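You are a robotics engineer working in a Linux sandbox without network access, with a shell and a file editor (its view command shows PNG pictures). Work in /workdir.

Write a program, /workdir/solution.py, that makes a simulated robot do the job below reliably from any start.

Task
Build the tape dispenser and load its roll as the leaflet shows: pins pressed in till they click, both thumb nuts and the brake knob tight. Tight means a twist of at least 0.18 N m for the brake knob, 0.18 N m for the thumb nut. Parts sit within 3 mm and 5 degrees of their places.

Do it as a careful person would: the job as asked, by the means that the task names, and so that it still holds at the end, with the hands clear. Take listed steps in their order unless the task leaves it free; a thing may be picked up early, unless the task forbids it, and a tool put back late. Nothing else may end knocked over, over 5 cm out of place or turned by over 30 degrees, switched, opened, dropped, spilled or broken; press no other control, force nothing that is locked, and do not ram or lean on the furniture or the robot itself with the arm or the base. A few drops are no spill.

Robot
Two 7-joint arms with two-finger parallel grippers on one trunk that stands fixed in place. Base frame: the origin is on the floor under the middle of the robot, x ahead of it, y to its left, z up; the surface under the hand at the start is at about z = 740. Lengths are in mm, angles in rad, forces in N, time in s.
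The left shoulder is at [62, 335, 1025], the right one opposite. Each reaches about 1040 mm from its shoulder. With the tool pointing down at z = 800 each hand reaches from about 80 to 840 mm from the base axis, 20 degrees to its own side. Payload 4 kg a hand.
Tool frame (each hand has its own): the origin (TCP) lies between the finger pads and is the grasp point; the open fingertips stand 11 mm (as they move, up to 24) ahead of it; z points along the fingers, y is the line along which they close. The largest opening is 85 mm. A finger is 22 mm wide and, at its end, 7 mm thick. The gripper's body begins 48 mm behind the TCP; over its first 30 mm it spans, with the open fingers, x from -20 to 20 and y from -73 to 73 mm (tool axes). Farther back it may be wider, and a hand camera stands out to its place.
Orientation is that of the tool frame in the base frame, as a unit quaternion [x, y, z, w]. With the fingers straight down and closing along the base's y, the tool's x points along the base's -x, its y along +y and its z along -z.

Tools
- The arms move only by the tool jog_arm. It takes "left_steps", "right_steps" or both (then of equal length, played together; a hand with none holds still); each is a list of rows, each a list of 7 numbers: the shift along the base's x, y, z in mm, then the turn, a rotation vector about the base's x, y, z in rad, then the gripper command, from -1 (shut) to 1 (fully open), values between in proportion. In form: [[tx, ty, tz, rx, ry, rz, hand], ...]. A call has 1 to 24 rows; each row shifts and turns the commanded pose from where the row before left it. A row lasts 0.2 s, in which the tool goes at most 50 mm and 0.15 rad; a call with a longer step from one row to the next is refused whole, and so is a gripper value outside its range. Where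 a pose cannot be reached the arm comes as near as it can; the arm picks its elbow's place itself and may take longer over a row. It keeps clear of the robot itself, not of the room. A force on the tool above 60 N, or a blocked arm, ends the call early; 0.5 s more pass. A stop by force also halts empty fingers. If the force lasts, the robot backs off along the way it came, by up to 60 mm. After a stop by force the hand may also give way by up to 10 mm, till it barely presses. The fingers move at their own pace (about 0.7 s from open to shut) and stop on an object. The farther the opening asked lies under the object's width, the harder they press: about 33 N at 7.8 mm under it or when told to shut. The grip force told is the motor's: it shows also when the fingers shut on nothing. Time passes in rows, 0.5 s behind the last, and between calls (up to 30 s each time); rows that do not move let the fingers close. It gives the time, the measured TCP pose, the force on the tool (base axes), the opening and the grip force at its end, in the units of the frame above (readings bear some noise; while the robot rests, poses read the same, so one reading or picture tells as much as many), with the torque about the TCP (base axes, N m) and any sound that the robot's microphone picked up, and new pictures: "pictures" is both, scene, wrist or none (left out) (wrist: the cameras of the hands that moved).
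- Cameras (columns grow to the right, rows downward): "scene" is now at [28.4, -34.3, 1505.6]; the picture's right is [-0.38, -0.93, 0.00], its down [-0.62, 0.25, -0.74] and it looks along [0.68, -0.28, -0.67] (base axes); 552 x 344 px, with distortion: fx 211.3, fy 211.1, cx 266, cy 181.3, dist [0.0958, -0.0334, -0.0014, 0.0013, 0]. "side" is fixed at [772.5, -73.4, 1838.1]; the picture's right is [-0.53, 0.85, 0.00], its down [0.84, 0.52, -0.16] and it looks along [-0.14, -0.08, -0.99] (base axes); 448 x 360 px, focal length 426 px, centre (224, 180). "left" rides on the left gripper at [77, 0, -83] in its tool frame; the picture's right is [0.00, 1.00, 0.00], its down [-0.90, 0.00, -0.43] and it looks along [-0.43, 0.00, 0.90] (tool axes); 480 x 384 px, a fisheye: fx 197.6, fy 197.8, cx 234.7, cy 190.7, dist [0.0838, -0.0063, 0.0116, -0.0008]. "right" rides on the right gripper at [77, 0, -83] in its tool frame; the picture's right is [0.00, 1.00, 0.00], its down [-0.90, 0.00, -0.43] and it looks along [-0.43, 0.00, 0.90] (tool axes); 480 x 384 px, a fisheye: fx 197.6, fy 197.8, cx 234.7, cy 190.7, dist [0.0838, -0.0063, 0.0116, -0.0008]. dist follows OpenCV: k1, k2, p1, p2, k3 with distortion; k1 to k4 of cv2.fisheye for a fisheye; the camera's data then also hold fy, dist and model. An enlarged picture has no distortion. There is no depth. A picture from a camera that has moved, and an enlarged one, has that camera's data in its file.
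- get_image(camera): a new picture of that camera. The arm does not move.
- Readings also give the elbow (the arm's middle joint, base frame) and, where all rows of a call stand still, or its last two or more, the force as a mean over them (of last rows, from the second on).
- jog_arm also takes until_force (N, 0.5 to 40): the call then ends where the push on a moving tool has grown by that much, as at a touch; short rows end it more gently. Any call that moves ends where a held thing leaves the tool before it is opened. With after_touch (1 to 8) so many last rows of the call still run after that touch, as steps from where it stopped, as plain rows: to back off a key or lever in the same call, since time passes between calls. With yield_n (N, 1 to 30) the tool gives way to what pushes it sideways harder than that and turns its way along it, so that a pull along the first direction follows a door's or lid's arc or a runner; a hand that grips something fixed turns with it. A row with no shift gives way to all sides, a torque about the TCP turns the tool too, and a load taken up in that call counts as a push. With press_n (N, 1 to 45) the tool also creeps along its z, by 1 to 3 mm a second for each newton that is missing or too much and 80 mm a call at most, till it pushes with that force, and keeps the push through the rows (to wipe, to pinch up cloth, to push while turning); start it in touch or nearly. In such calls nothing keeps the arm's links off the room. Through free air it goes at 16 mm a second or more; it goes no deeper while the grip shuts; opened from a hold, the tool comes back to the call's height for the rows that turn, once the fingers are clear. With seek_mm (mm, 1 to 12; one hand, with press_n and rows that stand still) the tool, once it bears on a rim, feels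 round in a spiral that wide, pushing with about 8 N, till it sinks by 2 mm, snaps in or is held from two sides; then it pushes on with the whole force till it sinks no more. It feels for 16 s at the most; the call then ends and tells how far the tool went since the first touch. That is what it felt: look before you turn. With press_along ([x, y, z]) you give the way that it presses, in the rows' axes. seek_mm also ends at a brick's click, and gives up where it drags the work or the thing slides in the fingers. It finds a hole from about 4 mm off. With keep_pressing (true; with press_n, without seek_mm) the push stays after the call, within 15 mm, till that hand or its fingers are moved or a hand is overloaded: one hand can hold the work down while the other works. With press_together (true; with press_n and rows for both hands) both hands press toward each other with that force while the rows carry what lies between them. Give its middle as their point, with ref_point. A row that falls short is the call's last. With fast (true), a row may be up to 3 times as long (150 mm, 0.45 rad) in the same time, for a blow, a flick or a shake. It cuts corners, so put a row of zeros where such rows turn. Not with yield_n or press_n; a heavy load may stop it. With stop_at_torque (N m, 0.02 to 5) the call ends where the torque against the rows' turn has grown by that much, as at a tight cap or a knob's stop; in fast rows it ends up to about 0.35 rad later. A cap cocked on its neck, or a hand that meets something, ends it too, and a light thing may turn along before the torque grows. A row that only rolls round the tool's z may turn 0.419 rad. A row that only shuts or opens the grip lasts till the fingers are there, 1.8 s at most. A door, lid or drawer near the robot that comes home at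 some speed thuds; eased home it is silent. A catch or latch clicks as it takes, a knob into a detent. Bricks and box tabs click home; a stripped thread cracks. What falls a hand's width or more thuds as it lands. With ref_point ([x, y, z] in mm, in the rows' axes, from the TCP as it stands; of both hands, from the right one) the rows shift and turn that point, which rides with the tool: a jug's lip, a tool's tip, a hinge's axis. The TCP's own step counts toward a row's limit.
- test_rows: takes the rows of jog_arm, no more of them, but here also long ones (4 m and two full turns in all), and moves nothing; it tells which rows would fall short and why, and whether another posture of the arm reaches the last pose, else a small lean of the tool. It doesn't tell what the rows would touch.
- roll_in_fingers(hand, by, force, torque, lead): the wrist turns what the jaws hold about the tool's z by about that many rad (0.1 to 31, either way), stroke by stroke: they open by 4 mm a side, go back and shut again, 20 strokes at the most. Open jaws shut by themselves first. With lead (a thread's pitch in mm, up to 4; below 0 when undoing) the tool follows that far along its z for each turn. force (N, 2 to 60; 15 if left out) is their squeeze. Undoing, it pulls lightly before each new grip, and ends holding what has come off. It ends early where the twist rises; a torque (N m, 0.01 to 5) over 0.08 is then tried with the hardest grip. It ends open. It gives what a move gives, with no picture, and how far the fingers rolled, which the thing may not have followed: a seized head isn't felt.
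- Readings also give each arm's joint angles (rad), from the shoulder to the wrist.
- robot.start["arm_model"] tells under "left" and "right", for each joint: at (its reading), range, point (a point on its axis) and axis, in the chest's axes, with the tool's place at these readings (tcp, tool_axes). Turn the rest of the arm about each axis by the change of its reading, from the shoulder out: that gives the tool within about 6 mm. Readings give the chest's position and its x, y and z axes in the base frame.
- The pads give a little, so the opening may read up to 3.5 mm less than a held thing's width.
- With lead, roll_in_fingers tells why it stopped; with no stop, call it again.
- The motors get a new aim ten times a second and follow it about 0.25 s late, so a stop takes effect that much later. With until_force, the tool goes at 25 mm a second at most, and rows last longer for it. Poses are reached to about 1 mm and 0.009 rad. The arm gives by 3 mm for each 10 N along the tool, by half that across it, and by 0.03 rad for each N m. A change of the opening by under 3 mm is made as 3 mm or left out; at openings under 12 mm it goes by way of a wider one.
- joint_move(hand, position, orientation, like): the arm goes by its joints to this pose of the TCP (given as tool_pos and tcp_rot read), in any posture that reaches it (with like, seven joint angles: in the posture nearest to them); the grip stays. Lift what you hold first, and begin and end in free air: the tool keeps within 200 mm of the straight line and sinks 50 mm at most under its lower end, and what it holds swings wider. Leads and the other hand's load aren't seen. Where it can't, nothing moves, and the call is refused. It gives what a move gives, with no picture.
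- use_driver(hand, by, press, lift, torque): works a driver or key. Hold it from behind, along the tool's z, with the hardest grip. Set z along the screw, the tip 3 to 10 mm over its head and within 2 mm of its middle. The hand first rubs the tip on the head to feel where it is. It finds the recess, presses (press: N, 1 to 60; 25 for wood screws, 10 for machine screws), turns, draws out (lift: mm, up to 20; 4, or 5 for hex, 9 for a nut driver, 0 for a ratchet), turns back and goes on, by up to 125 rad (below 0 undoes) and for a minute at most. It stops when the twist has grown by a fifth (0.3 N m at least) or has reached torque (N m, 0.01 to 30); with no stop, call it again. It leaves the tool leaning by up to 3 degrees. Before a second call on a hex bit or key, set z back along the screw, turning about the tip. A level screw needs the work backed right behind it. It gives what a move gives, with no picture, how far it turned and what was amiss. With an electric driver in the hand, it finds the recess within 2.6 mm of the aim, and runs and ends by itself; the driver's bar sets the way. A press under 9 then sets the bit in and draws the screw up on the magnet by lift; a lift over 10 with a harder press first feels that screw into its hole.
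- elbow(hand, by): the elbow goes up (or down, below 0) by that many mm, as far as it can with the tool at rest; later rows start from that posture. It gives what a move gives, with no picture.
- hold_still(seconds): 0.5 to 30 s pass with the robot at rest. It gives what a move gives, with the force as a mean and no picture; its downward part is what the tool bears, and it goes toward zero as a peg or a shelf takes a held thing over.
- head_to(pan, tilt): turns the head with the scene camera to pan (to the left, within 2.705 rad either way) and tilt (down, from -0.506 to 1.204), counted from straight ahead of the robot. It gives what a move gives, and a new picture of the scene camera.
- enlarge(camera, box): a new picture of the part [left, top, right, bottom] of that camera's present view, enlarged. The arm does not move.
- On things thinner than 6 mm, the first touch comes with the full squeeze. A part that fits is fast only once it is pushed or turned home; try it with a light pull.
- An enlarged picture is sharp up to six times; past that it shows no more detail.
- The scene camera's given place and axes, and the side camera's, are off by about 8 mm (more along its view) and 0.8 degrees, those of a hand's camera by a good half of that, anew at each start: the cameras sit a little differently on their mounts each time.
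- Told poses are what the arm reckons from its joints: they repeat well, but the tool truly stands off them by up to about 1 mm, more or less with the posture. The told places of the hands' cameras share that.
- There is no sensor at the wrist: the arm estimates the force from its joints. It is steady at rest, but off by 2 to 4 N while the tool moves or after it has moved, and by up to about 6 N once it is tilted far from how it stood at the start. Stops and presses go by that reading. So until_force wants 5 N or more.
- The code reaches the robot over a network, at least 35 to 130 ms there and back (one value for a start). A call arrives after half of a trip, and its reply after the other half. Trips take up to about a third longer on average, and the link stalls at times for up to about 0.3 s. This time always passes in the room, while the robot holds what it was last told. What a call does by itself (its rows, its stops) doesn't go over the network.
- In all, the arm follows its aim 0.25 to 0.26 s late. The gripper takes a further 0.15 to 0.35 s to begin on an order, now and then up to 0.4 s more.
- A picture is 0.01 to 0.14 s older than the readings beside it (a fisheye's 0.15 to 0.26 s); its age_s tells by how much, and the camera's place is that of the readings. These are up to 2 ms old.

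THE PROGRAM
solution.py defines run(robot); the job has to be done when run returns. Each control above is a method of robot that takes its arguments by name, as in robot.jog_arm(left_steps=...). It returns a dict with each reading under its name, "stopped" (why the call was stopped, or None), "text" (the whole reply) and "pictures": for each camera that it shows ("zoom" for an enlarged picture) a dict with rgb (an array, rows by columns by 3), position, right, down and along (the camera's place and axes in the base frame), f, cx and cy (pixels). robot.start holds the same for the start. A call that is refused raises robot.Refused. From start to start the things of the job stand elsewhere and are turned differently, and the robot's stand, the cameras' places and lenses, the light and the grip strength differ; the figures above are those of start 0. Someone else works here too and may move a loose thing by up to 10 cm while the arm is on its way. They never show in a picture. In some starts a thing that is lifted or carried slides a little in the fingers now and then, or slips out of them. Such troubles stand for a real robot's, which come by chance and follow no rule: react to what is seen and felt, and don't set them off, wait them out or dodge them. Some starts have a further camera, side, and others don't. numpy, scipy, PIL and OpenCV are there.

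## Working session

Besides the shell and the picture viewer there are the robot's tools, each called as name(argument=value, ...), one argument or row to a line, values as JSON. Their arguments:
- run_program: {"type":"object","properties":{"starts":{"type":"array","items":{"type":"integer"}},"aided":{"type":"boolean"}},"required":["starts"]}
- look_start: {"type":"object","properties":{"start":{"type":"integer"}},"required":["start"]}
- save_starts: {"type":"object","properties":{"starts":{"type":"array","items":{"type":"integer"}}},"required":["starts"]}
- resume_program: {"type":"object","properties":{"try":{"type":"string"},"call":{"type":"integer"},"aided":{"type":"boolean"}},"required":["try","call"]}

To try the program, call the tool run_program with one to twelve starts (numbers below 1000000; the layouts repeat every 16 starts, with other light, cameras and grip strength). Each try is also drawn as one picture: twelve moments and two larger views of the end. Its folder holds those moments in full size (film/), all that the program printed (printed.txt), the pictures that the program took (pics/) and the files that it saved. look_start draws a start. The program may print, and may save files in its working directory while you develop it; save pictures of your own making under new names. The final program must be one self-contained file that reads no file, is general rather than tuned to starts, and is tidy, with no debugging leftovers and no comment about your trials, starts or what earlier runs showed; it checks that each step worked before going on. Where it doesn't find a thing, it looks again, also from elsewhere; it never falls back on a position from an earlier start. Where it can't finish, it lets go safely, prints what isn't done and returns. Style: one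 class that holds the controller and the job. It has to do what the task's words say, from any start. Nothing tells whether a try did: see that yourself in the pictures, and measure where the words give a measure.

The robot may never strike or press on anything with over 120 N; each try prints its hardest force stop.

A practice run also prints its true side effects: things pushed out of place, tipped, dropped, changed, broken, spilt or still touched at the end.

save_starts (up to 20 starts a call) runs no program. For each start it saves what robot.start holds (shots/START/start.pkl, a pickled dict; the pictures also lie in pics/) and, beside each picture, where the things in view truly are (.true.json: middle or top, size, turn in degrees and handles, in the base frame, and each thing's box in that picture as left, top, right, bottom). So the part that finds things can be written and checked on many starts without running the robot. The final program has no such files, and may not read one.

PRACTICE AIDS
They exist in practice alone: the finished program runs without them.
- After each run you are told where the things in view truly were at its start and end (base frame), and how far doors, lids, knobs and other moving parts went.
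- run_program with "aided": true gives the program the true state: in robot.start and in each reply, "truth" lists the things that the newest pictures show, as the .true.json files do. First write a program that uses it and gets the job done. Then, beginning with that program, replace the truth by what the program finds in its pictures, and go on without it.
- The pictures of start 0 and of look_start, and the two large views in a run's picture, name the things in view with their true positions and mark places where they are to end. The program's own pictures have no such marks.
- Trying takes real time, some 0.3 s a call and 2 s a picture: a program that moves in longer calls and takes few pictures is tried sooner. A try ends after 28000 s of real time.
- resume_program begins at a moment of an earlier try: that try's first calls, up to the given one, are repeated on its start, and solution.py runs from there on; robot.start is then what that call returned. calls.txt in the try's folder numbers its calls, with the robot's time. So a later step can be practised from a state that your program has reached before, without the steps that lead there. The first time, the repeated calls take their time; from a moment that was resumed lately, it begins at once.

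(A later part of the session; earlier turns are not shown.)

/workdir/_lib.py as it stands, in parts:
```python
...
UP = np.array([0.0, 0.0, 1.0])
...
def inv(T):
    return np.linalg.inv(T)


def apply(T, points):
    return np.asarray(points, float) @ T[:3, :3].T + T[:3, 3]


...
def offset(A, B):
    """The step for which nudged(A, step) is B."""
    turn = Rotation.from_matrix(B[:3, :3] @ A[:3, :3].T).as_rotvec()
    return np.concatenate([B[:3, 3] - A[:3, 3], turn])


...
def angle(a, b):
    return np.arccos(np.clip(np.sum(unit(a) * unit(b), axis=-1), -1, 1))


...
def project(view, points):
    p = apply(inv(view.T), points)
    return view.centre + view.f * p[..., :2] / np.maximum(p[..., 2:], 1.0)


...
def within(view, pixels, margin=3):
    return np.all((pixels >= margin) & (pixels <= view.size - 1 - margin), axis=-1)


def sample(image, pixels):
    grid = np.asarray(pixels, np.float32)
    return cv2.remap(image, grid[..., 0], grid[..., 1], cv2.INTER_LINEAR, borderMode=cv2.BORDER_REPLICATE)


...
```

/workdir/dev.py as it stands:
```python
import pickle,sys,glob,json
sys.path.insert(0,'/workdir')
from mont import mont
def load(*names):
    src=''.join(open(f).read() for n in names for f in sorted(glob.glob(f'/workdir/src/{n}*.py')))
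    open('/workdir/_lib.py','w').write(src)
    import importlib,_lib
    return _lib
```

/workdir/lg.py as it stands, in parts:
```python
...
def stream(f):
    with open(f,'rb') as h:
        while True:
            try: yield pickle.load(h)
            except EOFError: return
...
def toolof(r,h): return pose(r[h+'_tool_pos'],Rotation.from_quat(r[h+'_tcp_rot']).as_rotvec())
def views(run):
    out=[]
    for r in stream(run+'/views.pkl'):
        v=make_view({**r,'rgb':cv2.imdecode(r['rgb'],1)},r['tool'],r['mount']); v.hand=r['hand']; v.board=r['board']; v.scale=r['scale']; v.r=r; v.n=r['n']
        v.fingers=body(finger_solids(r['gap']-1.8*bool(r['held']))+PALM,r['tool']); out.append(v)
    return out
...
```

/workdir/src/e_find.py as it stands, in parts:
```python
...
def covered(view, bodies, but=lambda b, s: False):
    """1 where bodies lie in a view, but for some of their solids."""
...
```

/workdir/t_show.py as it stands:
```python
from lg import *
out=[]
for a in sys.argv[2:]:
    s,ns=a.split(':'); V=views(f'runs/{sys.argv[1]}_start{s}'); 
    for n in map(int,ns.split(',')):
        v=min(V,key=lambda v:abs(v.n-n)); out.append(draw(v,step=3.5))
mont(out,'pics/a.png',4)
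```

```bash
cd /workdir && sed -n '/== step 1 /,$p' runs/025_start98/notes.txt | grep -v "glide\|push\|rolled\|roll_in" | cut -c1-170 | head -150; grep -h "!! scatter" runs/025_*/notes.txt
```

```text
== step 1 axle pin call 323 t=570.6 cpu=121 mem=284
stored axle pin [-0.05 -0.21 -0.    0.    0.01  0.  ] 0.17
inspected axle pin [-0.43 -0.23 -0.27] 0.72 90.0
  move right False 2.7 82.5 [-23.74   0.    56.66] 7.5
  hover [-0.49  0.27  0.2   0.    0.   -0.  ] 0.76
  shut 0.0 8 [ 0.41 -0.   -0.19 -0.   -0.   -0.  ]
  !! the fingers did not get it 370
inspected axle pin [-35.15  20.37  -3.51] 0.56 0.01
  move right True 0.05 0.0 [ 0.    0.   67.97] 0.01
  hover [ 0.17 -0.11  0.01 -0.   -0.    0.  ] 0.08
  !! it has moved 380
inspected axle pin [ 33.34 -22.98   3.29] 0.72 90.0
  move right False 2.97 97.5 [23.74 -0.   42.34] 7.5
  hover [-0.11 -0.32  0.17 -0.   -0.    0.  ] 0.8
  shut 6.7 8 [-0.09  0.   -0.58  0.    0.    0.  ]
  [397] jog_arm t=821.1 stopped in row 3 (right hand): the held thing left the tool; the commanded pose is now the measured one
  !! it left the fingers 397
stored axle pin [ 0.03 -0.09  0.    0.    0.   -0.  ] 0.16
inspected axle pin [-58.19  32.11   0.04] 0.74 90.01
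  move left False 1.72 82.5 [22.01  0.   52.4 ] 7.49
  hover [ 0.02 -0.01 -0.01  0.    0.   -0.  ] 0.66
  shut 7.8 8 [-0.01  0.   -0.45 -0.    0.   -0.  ]
  in hand [-0.44 -0.03 -0.16  0.    0.14 -0.03] 0.9
  lowered [ 0.26 -0.26  0.25  0.01  0.09 -0.09] [-0.1, 0.4, 4.0]
inspected axle pin [-0.24 -0.04 -0.55] 0.68 89.99
inspected axle pin [-0.07  0.19  1.54] 0.69 90.0
  move right True 3.17 45.0 [-9.53  0.   70.34] 45.0
  hover [-0.31 -0.39 -0.14  0.   -0.    0.  ] 0.91
  shut 7.8 8 [-0.39 -0.   -0.59  0.    0.    0.  ]
  in hand [-0.11 -0.05 -0.26 -0.05 -0.09 -0.04] 0.98
  plate [ 0.03  0.01  0.15 -0.   -0.   -0.07] 0.81
  lowered [ 0.32  0.37 -3.62  0.24 -0.05 -0.23] [0.0, 0.5, 1.3]
  [472] jog_arm t=999.2 heard: snap
  sits [ 0.31  0.44  2.77 -0.37 -0.04  0.  ] 0.84
  sits [-0.22  0.01  1.34  0.27  0.22 -0.  ] 0.73
== step 2 guide roller call 483 t=1012.3 cpu=427 mem=300
inspected guide roller [ 0.03 -1.05 -0.02] 0.79 0.01
  move left True 0.13 0.0 [ 0.    0.   47.84] 0.01
  hover [-0.2   0.27 -0.03  0.    0.   -0.  ] 0.9
  shut 20.0 20 [-0.1  -0.    0.51 -0.   -0.    0.  ]
  in hand [-0.65 -0.07  0.25  0.24 -0.18  0.  ] 0.9
  plate [-0.01  1.33  0.1   0.01 -0.   -0.14] 0.82
  pin tip [ 0.32  0.45 -0.02]
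  lowered [-0.61  0.05 -4.96  0.19  0.14  0.22] [0.7, -0.6, 1.0]
  lowered [ 0.13 -0.01  0.64  0.3   0.11  0.22] [-0.7, -0.4, 5.1]
  in hand [-0.07 -0.09  0.31  0.01  0.23  0.  ] 0.94
  sits [ 0.03 -0.16  0.52  0.07 -0.07 -0.  ] 0.97
== step 3 pressure roller call 516 t=1066.6 cpu=434 mem=300
inspected pressure roller [ 1.3  -0.38  0.75] 0.91 0.01
  move left True 0.04 0.0 [ 0.   0.  47.4] 0.01
  hover [ 0.01  0.02 -0.37  0.   -0.    0.  ] 0.93
  shut 27.4 28 [-0.27 -0.    0.21 -0.    0.    0.  ]
  in hand [-0.63 -0.15  0.43  0.19 -0.05 -0.  ] 0.96
  plate [-0.09 -0.44  0.09  0.    0.   -0.01] 0.81
  pin tip [ 1.14  0.4  -0.01]
  lowered [ 0.3   0.17 -5.49  0.06 -0.06  0.01] [0.9, -1.2, -1.5]
  lowered [ 0.24 -0.23 -0.39  0.06 -0.06 -0.04] [0.6, -0.6, 5.7]
  in hand [ 0.01  0.02 -0.01  0.05  0.09 -0.  ] 0.95
  sits [-0.   -0.19 -0.33  0.09 -0.12 -0.  ] 0.95
== step 4 hand grip call 548 t=1116.2 cpu=442 mem=300
inspected hand grip [-0.35 -0.21 -0.76] 0.7 0.05
  move left True 0.23 0.0 [-0.    0.   58.15] 0.05
  hover [-0.56  0.13 -0.78  0.   -0.    0.01] 0.86
  shut 24.1 24 [ 0.25 -0.   -0.32  0.    0.   -0.  ]
  in hand [ 0.14 -0.12  0.49  0.1  -0.52  0.13] 0.93
  plate [ 0.16 -0.07 -0.12 -0.01  0.01 -0.03] 0.76
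  lowered [-0.48 -0.09 -5.22  0.29  0.29 -0.12] [2.5, -1.9, -0.6]
  [572] jog_arm t=1158.2 stopped in row 6 (left hand): the force on the tool changed by as much as was asked; the commanded pose now lies on the row's line, as far along 
  in hand [-0.37  0.1  -0.03 -0.14 -0.48 -0.04] 0.93
  [575] jog_arm t=1181.8 the left tool went since the first touch: [0.5, -1.2, -1.0]
  lowered [ 0.92 -0.38 -2.18  1.09  0.44  0.49] [-3.3, 3.3, 8.8]
  in hand [ 0.11 -0.35 -0.77  0.53  0.35  0.19] 0.94
  sits [ 0.98 -0.75 -1.43 -0.04 -0.14  0.82] 0.9
== step 5 tape wiper call 582 t=1190.7 cpu=453 mem=300
inspected tape wiper [1.07 0.86 0.21] 0.82 0.02
  move left True 0.03 0.0 [ 0.    0.   56.38] 0.02
  hover [ 0.2   0.58 -0.01  0.   -0.01  0.02] 0.93
  shut 4.1 4 [-0.09  0.   -0.55  0.    0.    0.  ]
  in hand [-0.2   0.08 -0.47 -0.12 -0.05 -0.  ] 0.93
  plate [ 0.1  -1.45 -0.06  0.02 -0.01  0.01] 0.78
  lowered [ 0.9  -0.49  0.34 -0.15 -0.17  0.06] [0.2, 0.1, 8.3]
  in hand [ 0.19 -0.22 -0.2   0.21  0.19 -0.01] 0.91
  [608] jog_arm t=1231.3 the left tool went since the first touch: [-4.5, -0.1, -12.0] | stopped in row 2 (left hand): it sank and bears again, or is held from two sides;
  lowered [-4.09  0.05  0.64  0.3   0.32  0.18] [-0.5, -0.5, 8.0]
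  in hand [-0.25 -0.11 -0.37  0.13 -0.26 -0.  ] 0.92
  sits [-0.06 -0.05 -0.09  0.26 -0.01  0.5 ] 0.9
== step 6 cheek plate call 615 t=1238.8 cpu=461 mem=300
inspected cheek plate [ 0.32 -0.73  0.71] 0.76 0.06
  move left True 0.31 7.5 [-2.   -2.02 29.37] 7.5
  hover [-0.31  0.48 -0.59  0.   -0.01 -0.  ] 0.92
  shut 11.8 12 [ 0.2  -0.   -1.33 -0.    0.   -0.  ]
  in hand [-0.14 -0.06  0.93  0.15 -0.06 -0.08] 0.87
  plate [-0.47  0.44 -0.03 -0.01 -0.    0.44] 0.87
  lowered [ 0.05  0.13 -5.53 -0.13  0.14  0.13] [2.0, -2.2, -0.8]
  lowered [ 0.43 -0.17 -0.92 -0.13 -0.18  0.19] [-0.2, -0.9, 3.8]
  in hand [-0.02 -0.03 -0.    0.11  0.02 -0.02] 0.87
  sits [ 0.98 -0.3  -1.65 -0.13 -1.31  0.16] 0.89
== step 7 thumb nut call 646 t=1296.0 cpu=478 mem=300
inspected thumb nut [-0.02  0.47 -0.05] 0.84 0.0
  move right False 0.72 0.0 [ 0.    0.   28.83] 0.0
  hover [-0.13  0.07  0.02  0.    0.   -0.  ] 0.82
  shut 24.4 24.5 [ 0.05 -0.    0.33 -0.    0.    0.  ]
  in hand [ 0.33 -0.11  0.89  0.01 -0.18  0.  ] 0.85
  lowered [ 0.29  0.19  0.43 -0.13  0.12  0.38] [-0.7, -1.3, 4.0]
inspected thumb nut [ 0.02  0.14 -0.81] 0.76 0.0
  move left True 0.87 0.0 [ 0.    0.   28.83] 0.0
  hover [ 0.39 -0.29 -0.14 -0.   -0.    0.  ] 0.8
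  shut 25.2 24.5 [-0.02  0.    0.2  -0.   -0.   -0.  ]
  in hand [-0.24 -0.07  0.46  0.04  0.22 -0.  ] 0.8
  plate [-0.87 -0.11 -0.07 -0.   -0.    0.08] 0.85
  lowered [ 0.15 -0.03 -4.98 -0.13  0.   -0.18] [1.0, -1.6, 3.8]
  sits [ 0.47 -0.06  1.17 -0.01  0.11 -0.  ] 0.81
== step 8 thumb nut call 704 t=1585.0 cpu=491 mem=300
inspected thumb nut [-7.95  1.96  2.2 ] 0.15 99.49
  !! it is not where it was seen 710
inspected thumb nut [ 0.16 -0.31  1.26] 0.84 0.0
  move left True 0.98 0.0 [ 0.    0.   28.83] 0.0
  hover [-0.11  0.15 -0.08 -0.   -0.    0.  ] 0.81
  shut 24.8 24.5 [ 0.1  -0.   -0.33  0.    0.    0.  ]
  in hand [-0.16 -0.1   0.21  0.02 -0.03  0.  ] 0.84
  plate [-0.33  0.44 -0.14  0.01 -0.   -0.29] 0.86
  lowered [ 0.53  0.03 -5.2  -0.05  0.09 -0.19] [0.0, -1.3, 3.7]
  sits [ 0.69 -0.77  0.54  0.07  0.06  0.  ] 0.82
== step 9 brake washer call 780 t=2073.3 cpu=582 mem=441
inspected brake washer [-0.17  0.6   0.11] 0.88 0.01
  move right True 4.07 0.0 [ 0.    0.   23.88] 0.01
  hover [ 0.03  0.11  0.11 -0.    0.   -0.  ] 0.9
  shut 0.0 34 [-0.16  0.   -0.61  0.   -0.   -0.  ]
  !! the fingers did not get it 796
inspected brake washer [-1.44 -5.69  0.15] 0.89 0.0
  move right True 3.7 0.0 [ 0.    0.   23.88] 0.0
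  hover [-0.04  0.5   0.05 -0.    0.   -0.  ] 0.93
  [811] jog_arm t=2138.0 stopped in row 1 (right hand): the held thing left the tool; the commanded pose is now the measured one
  shut 0.0 34 [ 0.1   0.   -0.42 -0.   -0.    0.  ]
  !! the fingers did not get it 812
inspected brake washer [  5.92 -15.05   0.  ] 0.88 0.0
  move right True 3.7 0.0 [ 0.    0.   23.88] 0.0
  hover [ 0.16  0.23  0.15  0.    0.   -0.  ] 0.88
  [827] jog_arm t=2171.0 stopped in row 1 (right hand): the held thing left the tool; the commanded pose is now the measured one
  shut 0.0 34 [-0.41 -0.   -0.11 -0.   -0.    0.  ]
  !! the fingers did not get it 828
inspected brake washer [-1.16 -3.55  0.03] 0.88 0.0
  move right True 3.69 0.0 [ 0.    0.   23.88] 0.0
  hover [ 0.11  0.02  0.07  0.   -0.   -0.  ] 0.95
  shut 32.9 34 [-0.19 -0.   -0.06  0.    0.   -0.  ]
  in hand [-0.09 -0.12  0.09 -0.01  0.29 -0.  ] 0.93
  plate [ 0.01 -0.02 -0.1   0.   -0.   -0.39] 0.92
  lowered [ 0.26 -0.15 -5.19 -0.02 -0.15  0.26] [-0.9, -0.4, 1.3]
  lowered [ 0.21 -0.04 -2.69  0.    0.21 -0.1 ] [-1.3, 0.4, 1.4]
  in hand [ 0.02 -0.02 -0.    0.01 -0.15  0.  ] 0.95
  !! scatter 6 it left the fingers
  !! scatter 7 it left the fingers
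  !! scatter 10 it left the fingers
  !! scatter 11 it left the fingers
  !! scatter 2 it left the fingers
  !! scatter 12 the arm did not get to a pose
  !! scatter 13 it left the fingers
```

```bash
cd /workdir && ls -l --time-style=+%H:%M runs/025_start*/{solution.py,printed.txt}; python mkfinal.py && cp final.py solution.py && cp final.py final_B.py && python -m py_compile solution.py
```

```text
-rw-r--r-- 1 agent agent    510 08:54 runs/025_start103/printed.txt
-rw-r--r-- 1 agent agent 101530 08:31 runs/025_start103/solution.py
-rw-r--r-- 1 agent agent    523 08:54 runs/025_start104/printed.txt
-rw-r--r-- 1 agent agent 101530 08:31 runs/025_start104/solution.py
-rw-r--r-- 1 agent agent    483 09:08 runs/025_start110/printed.txt
-rw-r--r-- 1 agent agent 101530 08:31 runs/025_start110/solution.py
-rw-r--r-- 1 agent agent    322 09:53 runs/025_start98/printed.txt
-rw-r--r-- 1 agent agent 101530 08:31 runs/025_start98/solution.py
UNUSED __init__
1883 lines []
```

run_program(
  starts=[103],
)

```text
start 103: the program ran to its end; ended at 1517 s after 559 calls; force stops 0; side effects: none; picture: runs/026_start103/film.png
truly, at the start (base frame, mm): brake washer middle [730.0, -245.0, 762.0], turned -90.0 degrees; roll hub middle [571.0, -243.0, 774.0], turned 109.0 degrees; new tape roll middle [501.0, -383.0, 776.0], turned 81.0 degrees; brake collar middle [466.0, -173.0, 758.0], turned -46.0 degrees; pressure roller middle [717.0, -50.0, 774.0], turned -131.0 degrees; guide roller middle [495.0, 183.0, 774.0], turned 101.0 degrees; tape wiper middle [510.0, 285.0, 777.0], turned -90.0 degrees; hand grip middle [445.0, 68.0, 776.0], turned 158.0 degrees; cheek plate middle [648.0, 307.0, 762.0], turned 119.0 degrees; brake knob middle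 [662.0, -265.0, 761.0], turned 103.0 degrees; axle pin middle [510.0, 155.0, 785.0], turned -90.0 degrees; thumb nut middle [439.0, -269.0, 752.0], turned -73.0 degrees; axle pin middle [510.0, 215.0, 785.0], turned -90.0 degrees; thumb nut middle [682.0, -431.0, 759.0], turned 138.0 degrees; side plate middle [600.0, -45.0, 790.0], turned -90.0 degrees; tape dispenser kit board middle [620.0, -45.0, 756.0], turned -90.0 degrees
truly, at the end (base frame, mm): brake washer middle [600.0, -96.0, 760.0], turned -60.0 degrees; roll hub middle [600.0, -96.0, 784.0], turned 124.0 degrees; new tape roll middle [600.0, -96.0, 789.0], turned 110.0 degrees; brake collar middle [600.0, -96.0, 812.0], turned -32.0 degrees; pressure roller middle [563.0, 33.0, 786.0], turned -132.0 degrees; guide roller middle [562.0, -14.0, 786.0], turned 120.0 degrees; tape wiper middle [599.0, 54.0, 783.0], turned -90.0 degrees; hand grip middle [637.0, 8.0, 784.0], turned 89.0 degrees; cheek plate middle [599.0, 14.0, 820.0], turned -90.0 degrees; brake knob middle [600.0, -96.0, 827.0], turned 112.0 degrees; axle pin middle [562.0, -14.0, 787.0], turned -75.0 degrees; thumb nut middle [636.0, 35.0, 822.0], turned 18.0 degrees; axle pin middle [562.0, 34.0, 787.0], turned -136.0 degrees; thumb nut middle [636.0, -19.0, 822.0], turned 169.0 degrees
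The brake knob: it left the fingers.
The dispenser is built and loaded.
```

```bash
cd /workdir; ls -l --time-style=+%H:%M runs/026_start103/{solution.py,printed.txt}; cmp solution.py final_B.py && echo same; OMP_NUM_THREADS=1 python t_show.py 025 103:348,350,354,366,368,411,413,426 104:337,374,376,428,430,446,448,462 110:458,805,807,811
```

```text
-rw-r--r-- 1 agent agent    72 15:31 runs/026_start103/printed.txt
-rw-r--r-- 1 agent agent 93707 14:28 runs/026_start103/solution.py
same
```

View /workdir/pics/a.png

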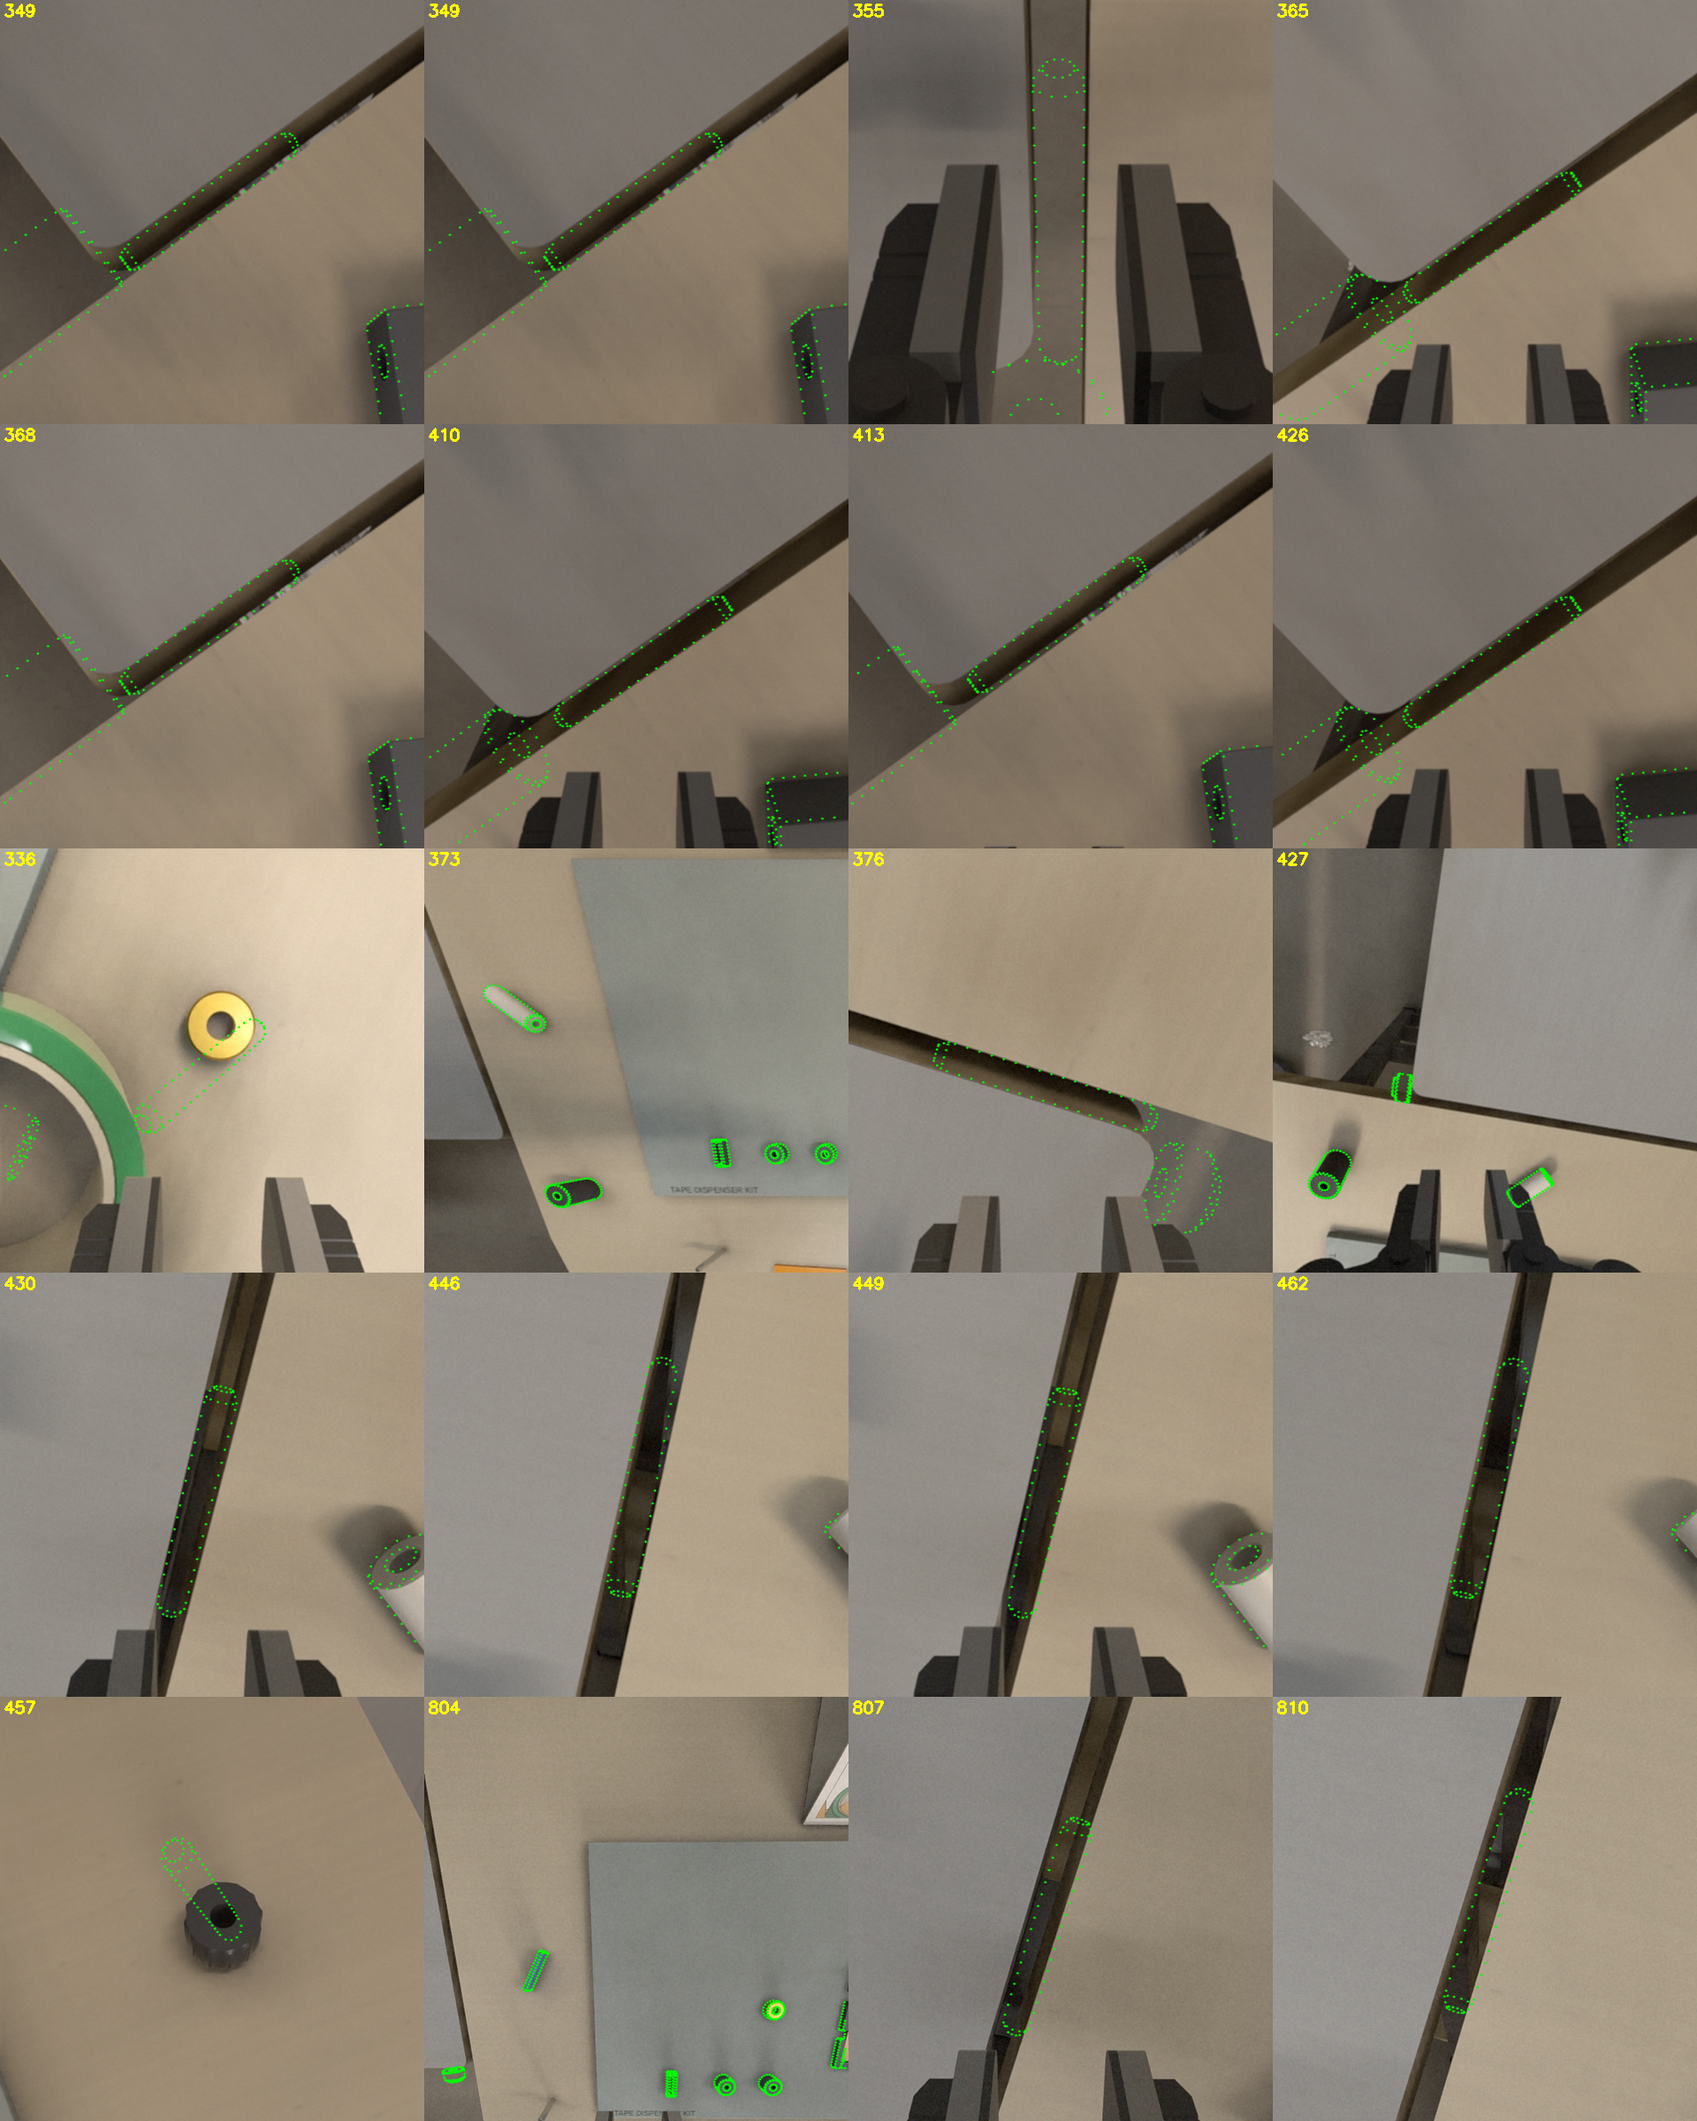

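```bash
cd /workdir && cat > t_top.py <<'E'
from lg import *
out=[]
for s in (103,104,110,98):
    d=f'runs/025_start{s}'; V=[v for v in views(d) if v.f<520 and v.n>280][:40]
    kit=V[0].r['kit']
    g=np.stack(np.meshgrid(np.arange(680,-680,-1.5),np.arange(450,-480,-1.5)),-1); P=np.dstack([g[...,1],g[...,0],np.full(g.shape[:2],-12.)])
    acc=[]
    for v in V:
        px=project(v,apply(v.r['kit'],P)); ok=within(v,px)&(sample(covered(v,[v.fingers]).astype(np.float32),px)<.1)
        im=sample(v.rgb,px)/v.board*130; im[~ok]=np.nan; acc.append(im[...].astype(np.float16))
    im=np.nan_to_num(np.nanmedian(np.array(acc[:16],np.float32),0)).clip(0,255).astype(np.uint8)
    a=np.linspace(np.pi/2,np.pi,20); poly=np.vstack([[(400,-600),(400,600)],np.c_[-250+150*np.cos(a),450+150*np.sin(a)],[(-400,-600)]])
    cv2.polylines(im,[np.round(np.c_[(680-poly[:,1])/1.5,(450-poly[:,0])/1.5]).astype(np.int32)],True,(0,255,0),1)
    out.append(im[...,::-1])
cv2.imwrite('pics/a.png',np.vstack([np.hstack(out[:2]),np.hstack(out[2:])]))
E
OMP_NUM_THREADS=1 python t_top.py 2>&1 | tail -3
```

```text
/workdir/t_top.py:11: RuntimeWarning: All-NaN slice encountered
  im=np.nan_to_num(np.nanmedian(np.array(acc[:16],np.float32),0)).clip(0,255).astype(np.uint8)
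```

View /workdir/pics/a.png

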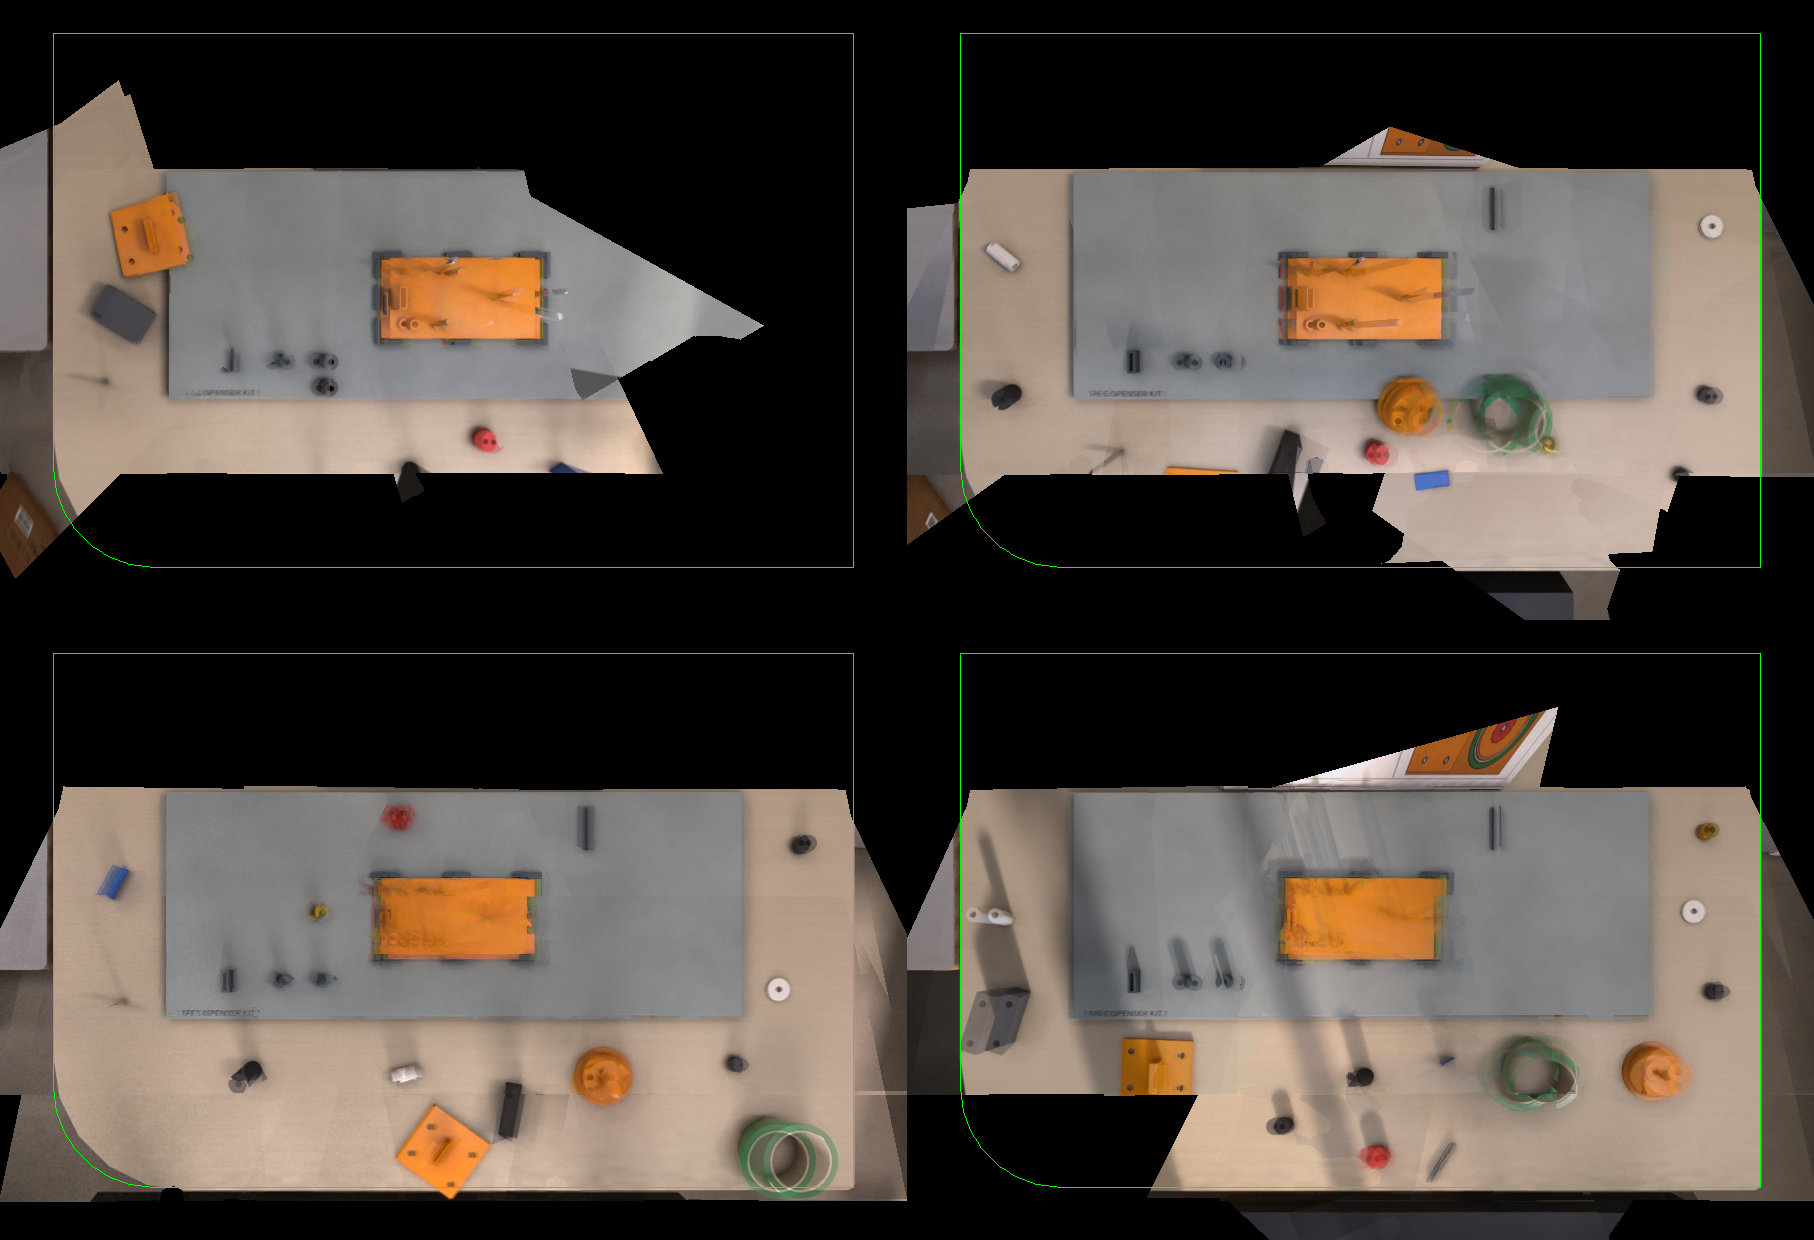

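```bash
cd /workdir && cat > t_slip.py <<'E'
from lg import *
D=[]
for d in sorted(glob.glob('runs/01[45]_start*')+glob.glob('runs/025_*')):
    L=[x for x in stream(d+'/log.pkl') if 'refused' not in x[2]]
    shut=None
    for i,(n,k,r) in enumerate(L):
        if n!='jog_arm': continue
        h='left' if 'left_steps' in k else 'right'; rows=k[h+'_steps']
        if len(rows)==1 and rows[0][6]==-1 and r[h+'_finger_gap']>2:
            p=[x for x in L[:i] if h+'_tool_pos' in x[2]][-1][2]
            D.append(offset(np.eye(4),inv(toolof(p,h))@toolof(r,h))*(1,1,1,1e3,1e3,1e3)); shut=(r['time'],np.array(r[h+'_tool_pos']),r[h+'_finger_gap'],r[h+'_finger_force'])
        if 'left the tool' in r['text'] and shut:
            print(d[5:],i,'dt',round(r['time']-shut[0],1),'moved',(np.array(r[h+'_tool_pos'])-shut[1]).round(),'gap',shut[2],'F',shut[3],'lean',np.degrees(angle(toolof(r,h)[:3,2],-UP)).round(),len(rows))
D=np.array(D); print(len(D),np.abs(D).mean(0),np.percentile(np.abs(D),98,axis=0))
E
OMP_NUM_THREADS=1 python t_slip.py; grep -B8 "scatter 12 the arm" runs/025_start110/notes.txt | cut -c1-260
```

```text
014_start7 303 dt 5.8 moved [ 83. 215. 125.] gap 24.5 F 40.0 lean 45.0 24
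015_start21 742 dt 3.9 moved [ 2. -0. -6.] gap 7.3 F 25.9 lean 53.0 2
015_start21 780 dt 4.3 moved [-131.  147.  100.] gap 34.1 F 26.0 lean 0.0 14
025_start103 162 dt 5.3 moved [ 50. 120.  79.] gap 11.9 F 29.4 lean 0.0 24
025_start103 187 dt 5.5 moved [-30. 352.  96.] gap 24.4 F 29.6 lean 21.0 24
025_start104 232 dt 1.5 moved [-0.  1. 35.] gap 26.4 F 37.6 lean 0.0 4
025_start104 248 dt 1.6 moved [-0.  1. 36.] gap 12.8 F 37.5 lean 3.0 4
025_start110 86 dt 4.8 moved [-136. -316.   61.] gap 19.9 F 38.2 lean 0.0 19
025_start110 303 dt 6.0 moved [-20. -19. 112.] gap 32.3 F 39.1 lean 9.0 24
025_start98 397 dt 1.0 moved [-1. -1. 16.] gap 6.7 F 25.1 lean 7.0 4
025_start98 811 dt 397.1 moved [ -24. -528. -102.] gap 24.8 F 24.6 lean 0.0 1
025_start98 827 dt 430.1 moved [ -18. -543. -101.] gap 24.8 F 24.6 lean 0.0 1
634 [0.14 0.13 0.2  0.56 0.74 0.41] [0.96 0.68 0.96 6.27 7.99 6.21]
   glide 18.07 [ 0.59 -0.33  0.08 -2.65  1.99 -5.74] [-1.4, 1.0, 0.4]
   glide 12.07 [-0.27  0.17 -0.37 -3.15  2.18  2.44] [-1.1, 0.0, 1.1]
   glide 3 [-0.81  0.27  0.12 -3.15  2.18  2.44] [-1.5, 0.4, 0.8]
   glide 0 [ 0.11 -0.83 -0.   -3.15  2.18  2.44] [-1.7, -0.1, 0.8]
  shut 21.6 22 [ 0.32  0.    0.05 -0.   -0.   -0.  ]
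  [268] jog_arm t=464.8 right hand out of reach, approached as far as the arm can: row 23 (row 23: joint 4 at its end (1 is at the shoulder); short by 17.0 mm and 0.0 rad)
  [271] jog_arm t=473.4 right hand out of reach, approached as far as the arm can: row 5 (row 5: joint 4 at its end (1 is at the shoulder); short by 16.0 mm and 0.0 rad)
  [274] jog_arm t=481.0 right hand out of reach, approached as far as the arm can: row 5 (row 5: joint 4 at its end (1 is at the shoulder); short by 16.0 mm and 0.0 rad)
  !! scatter 12 the arm did not get to a pose
```

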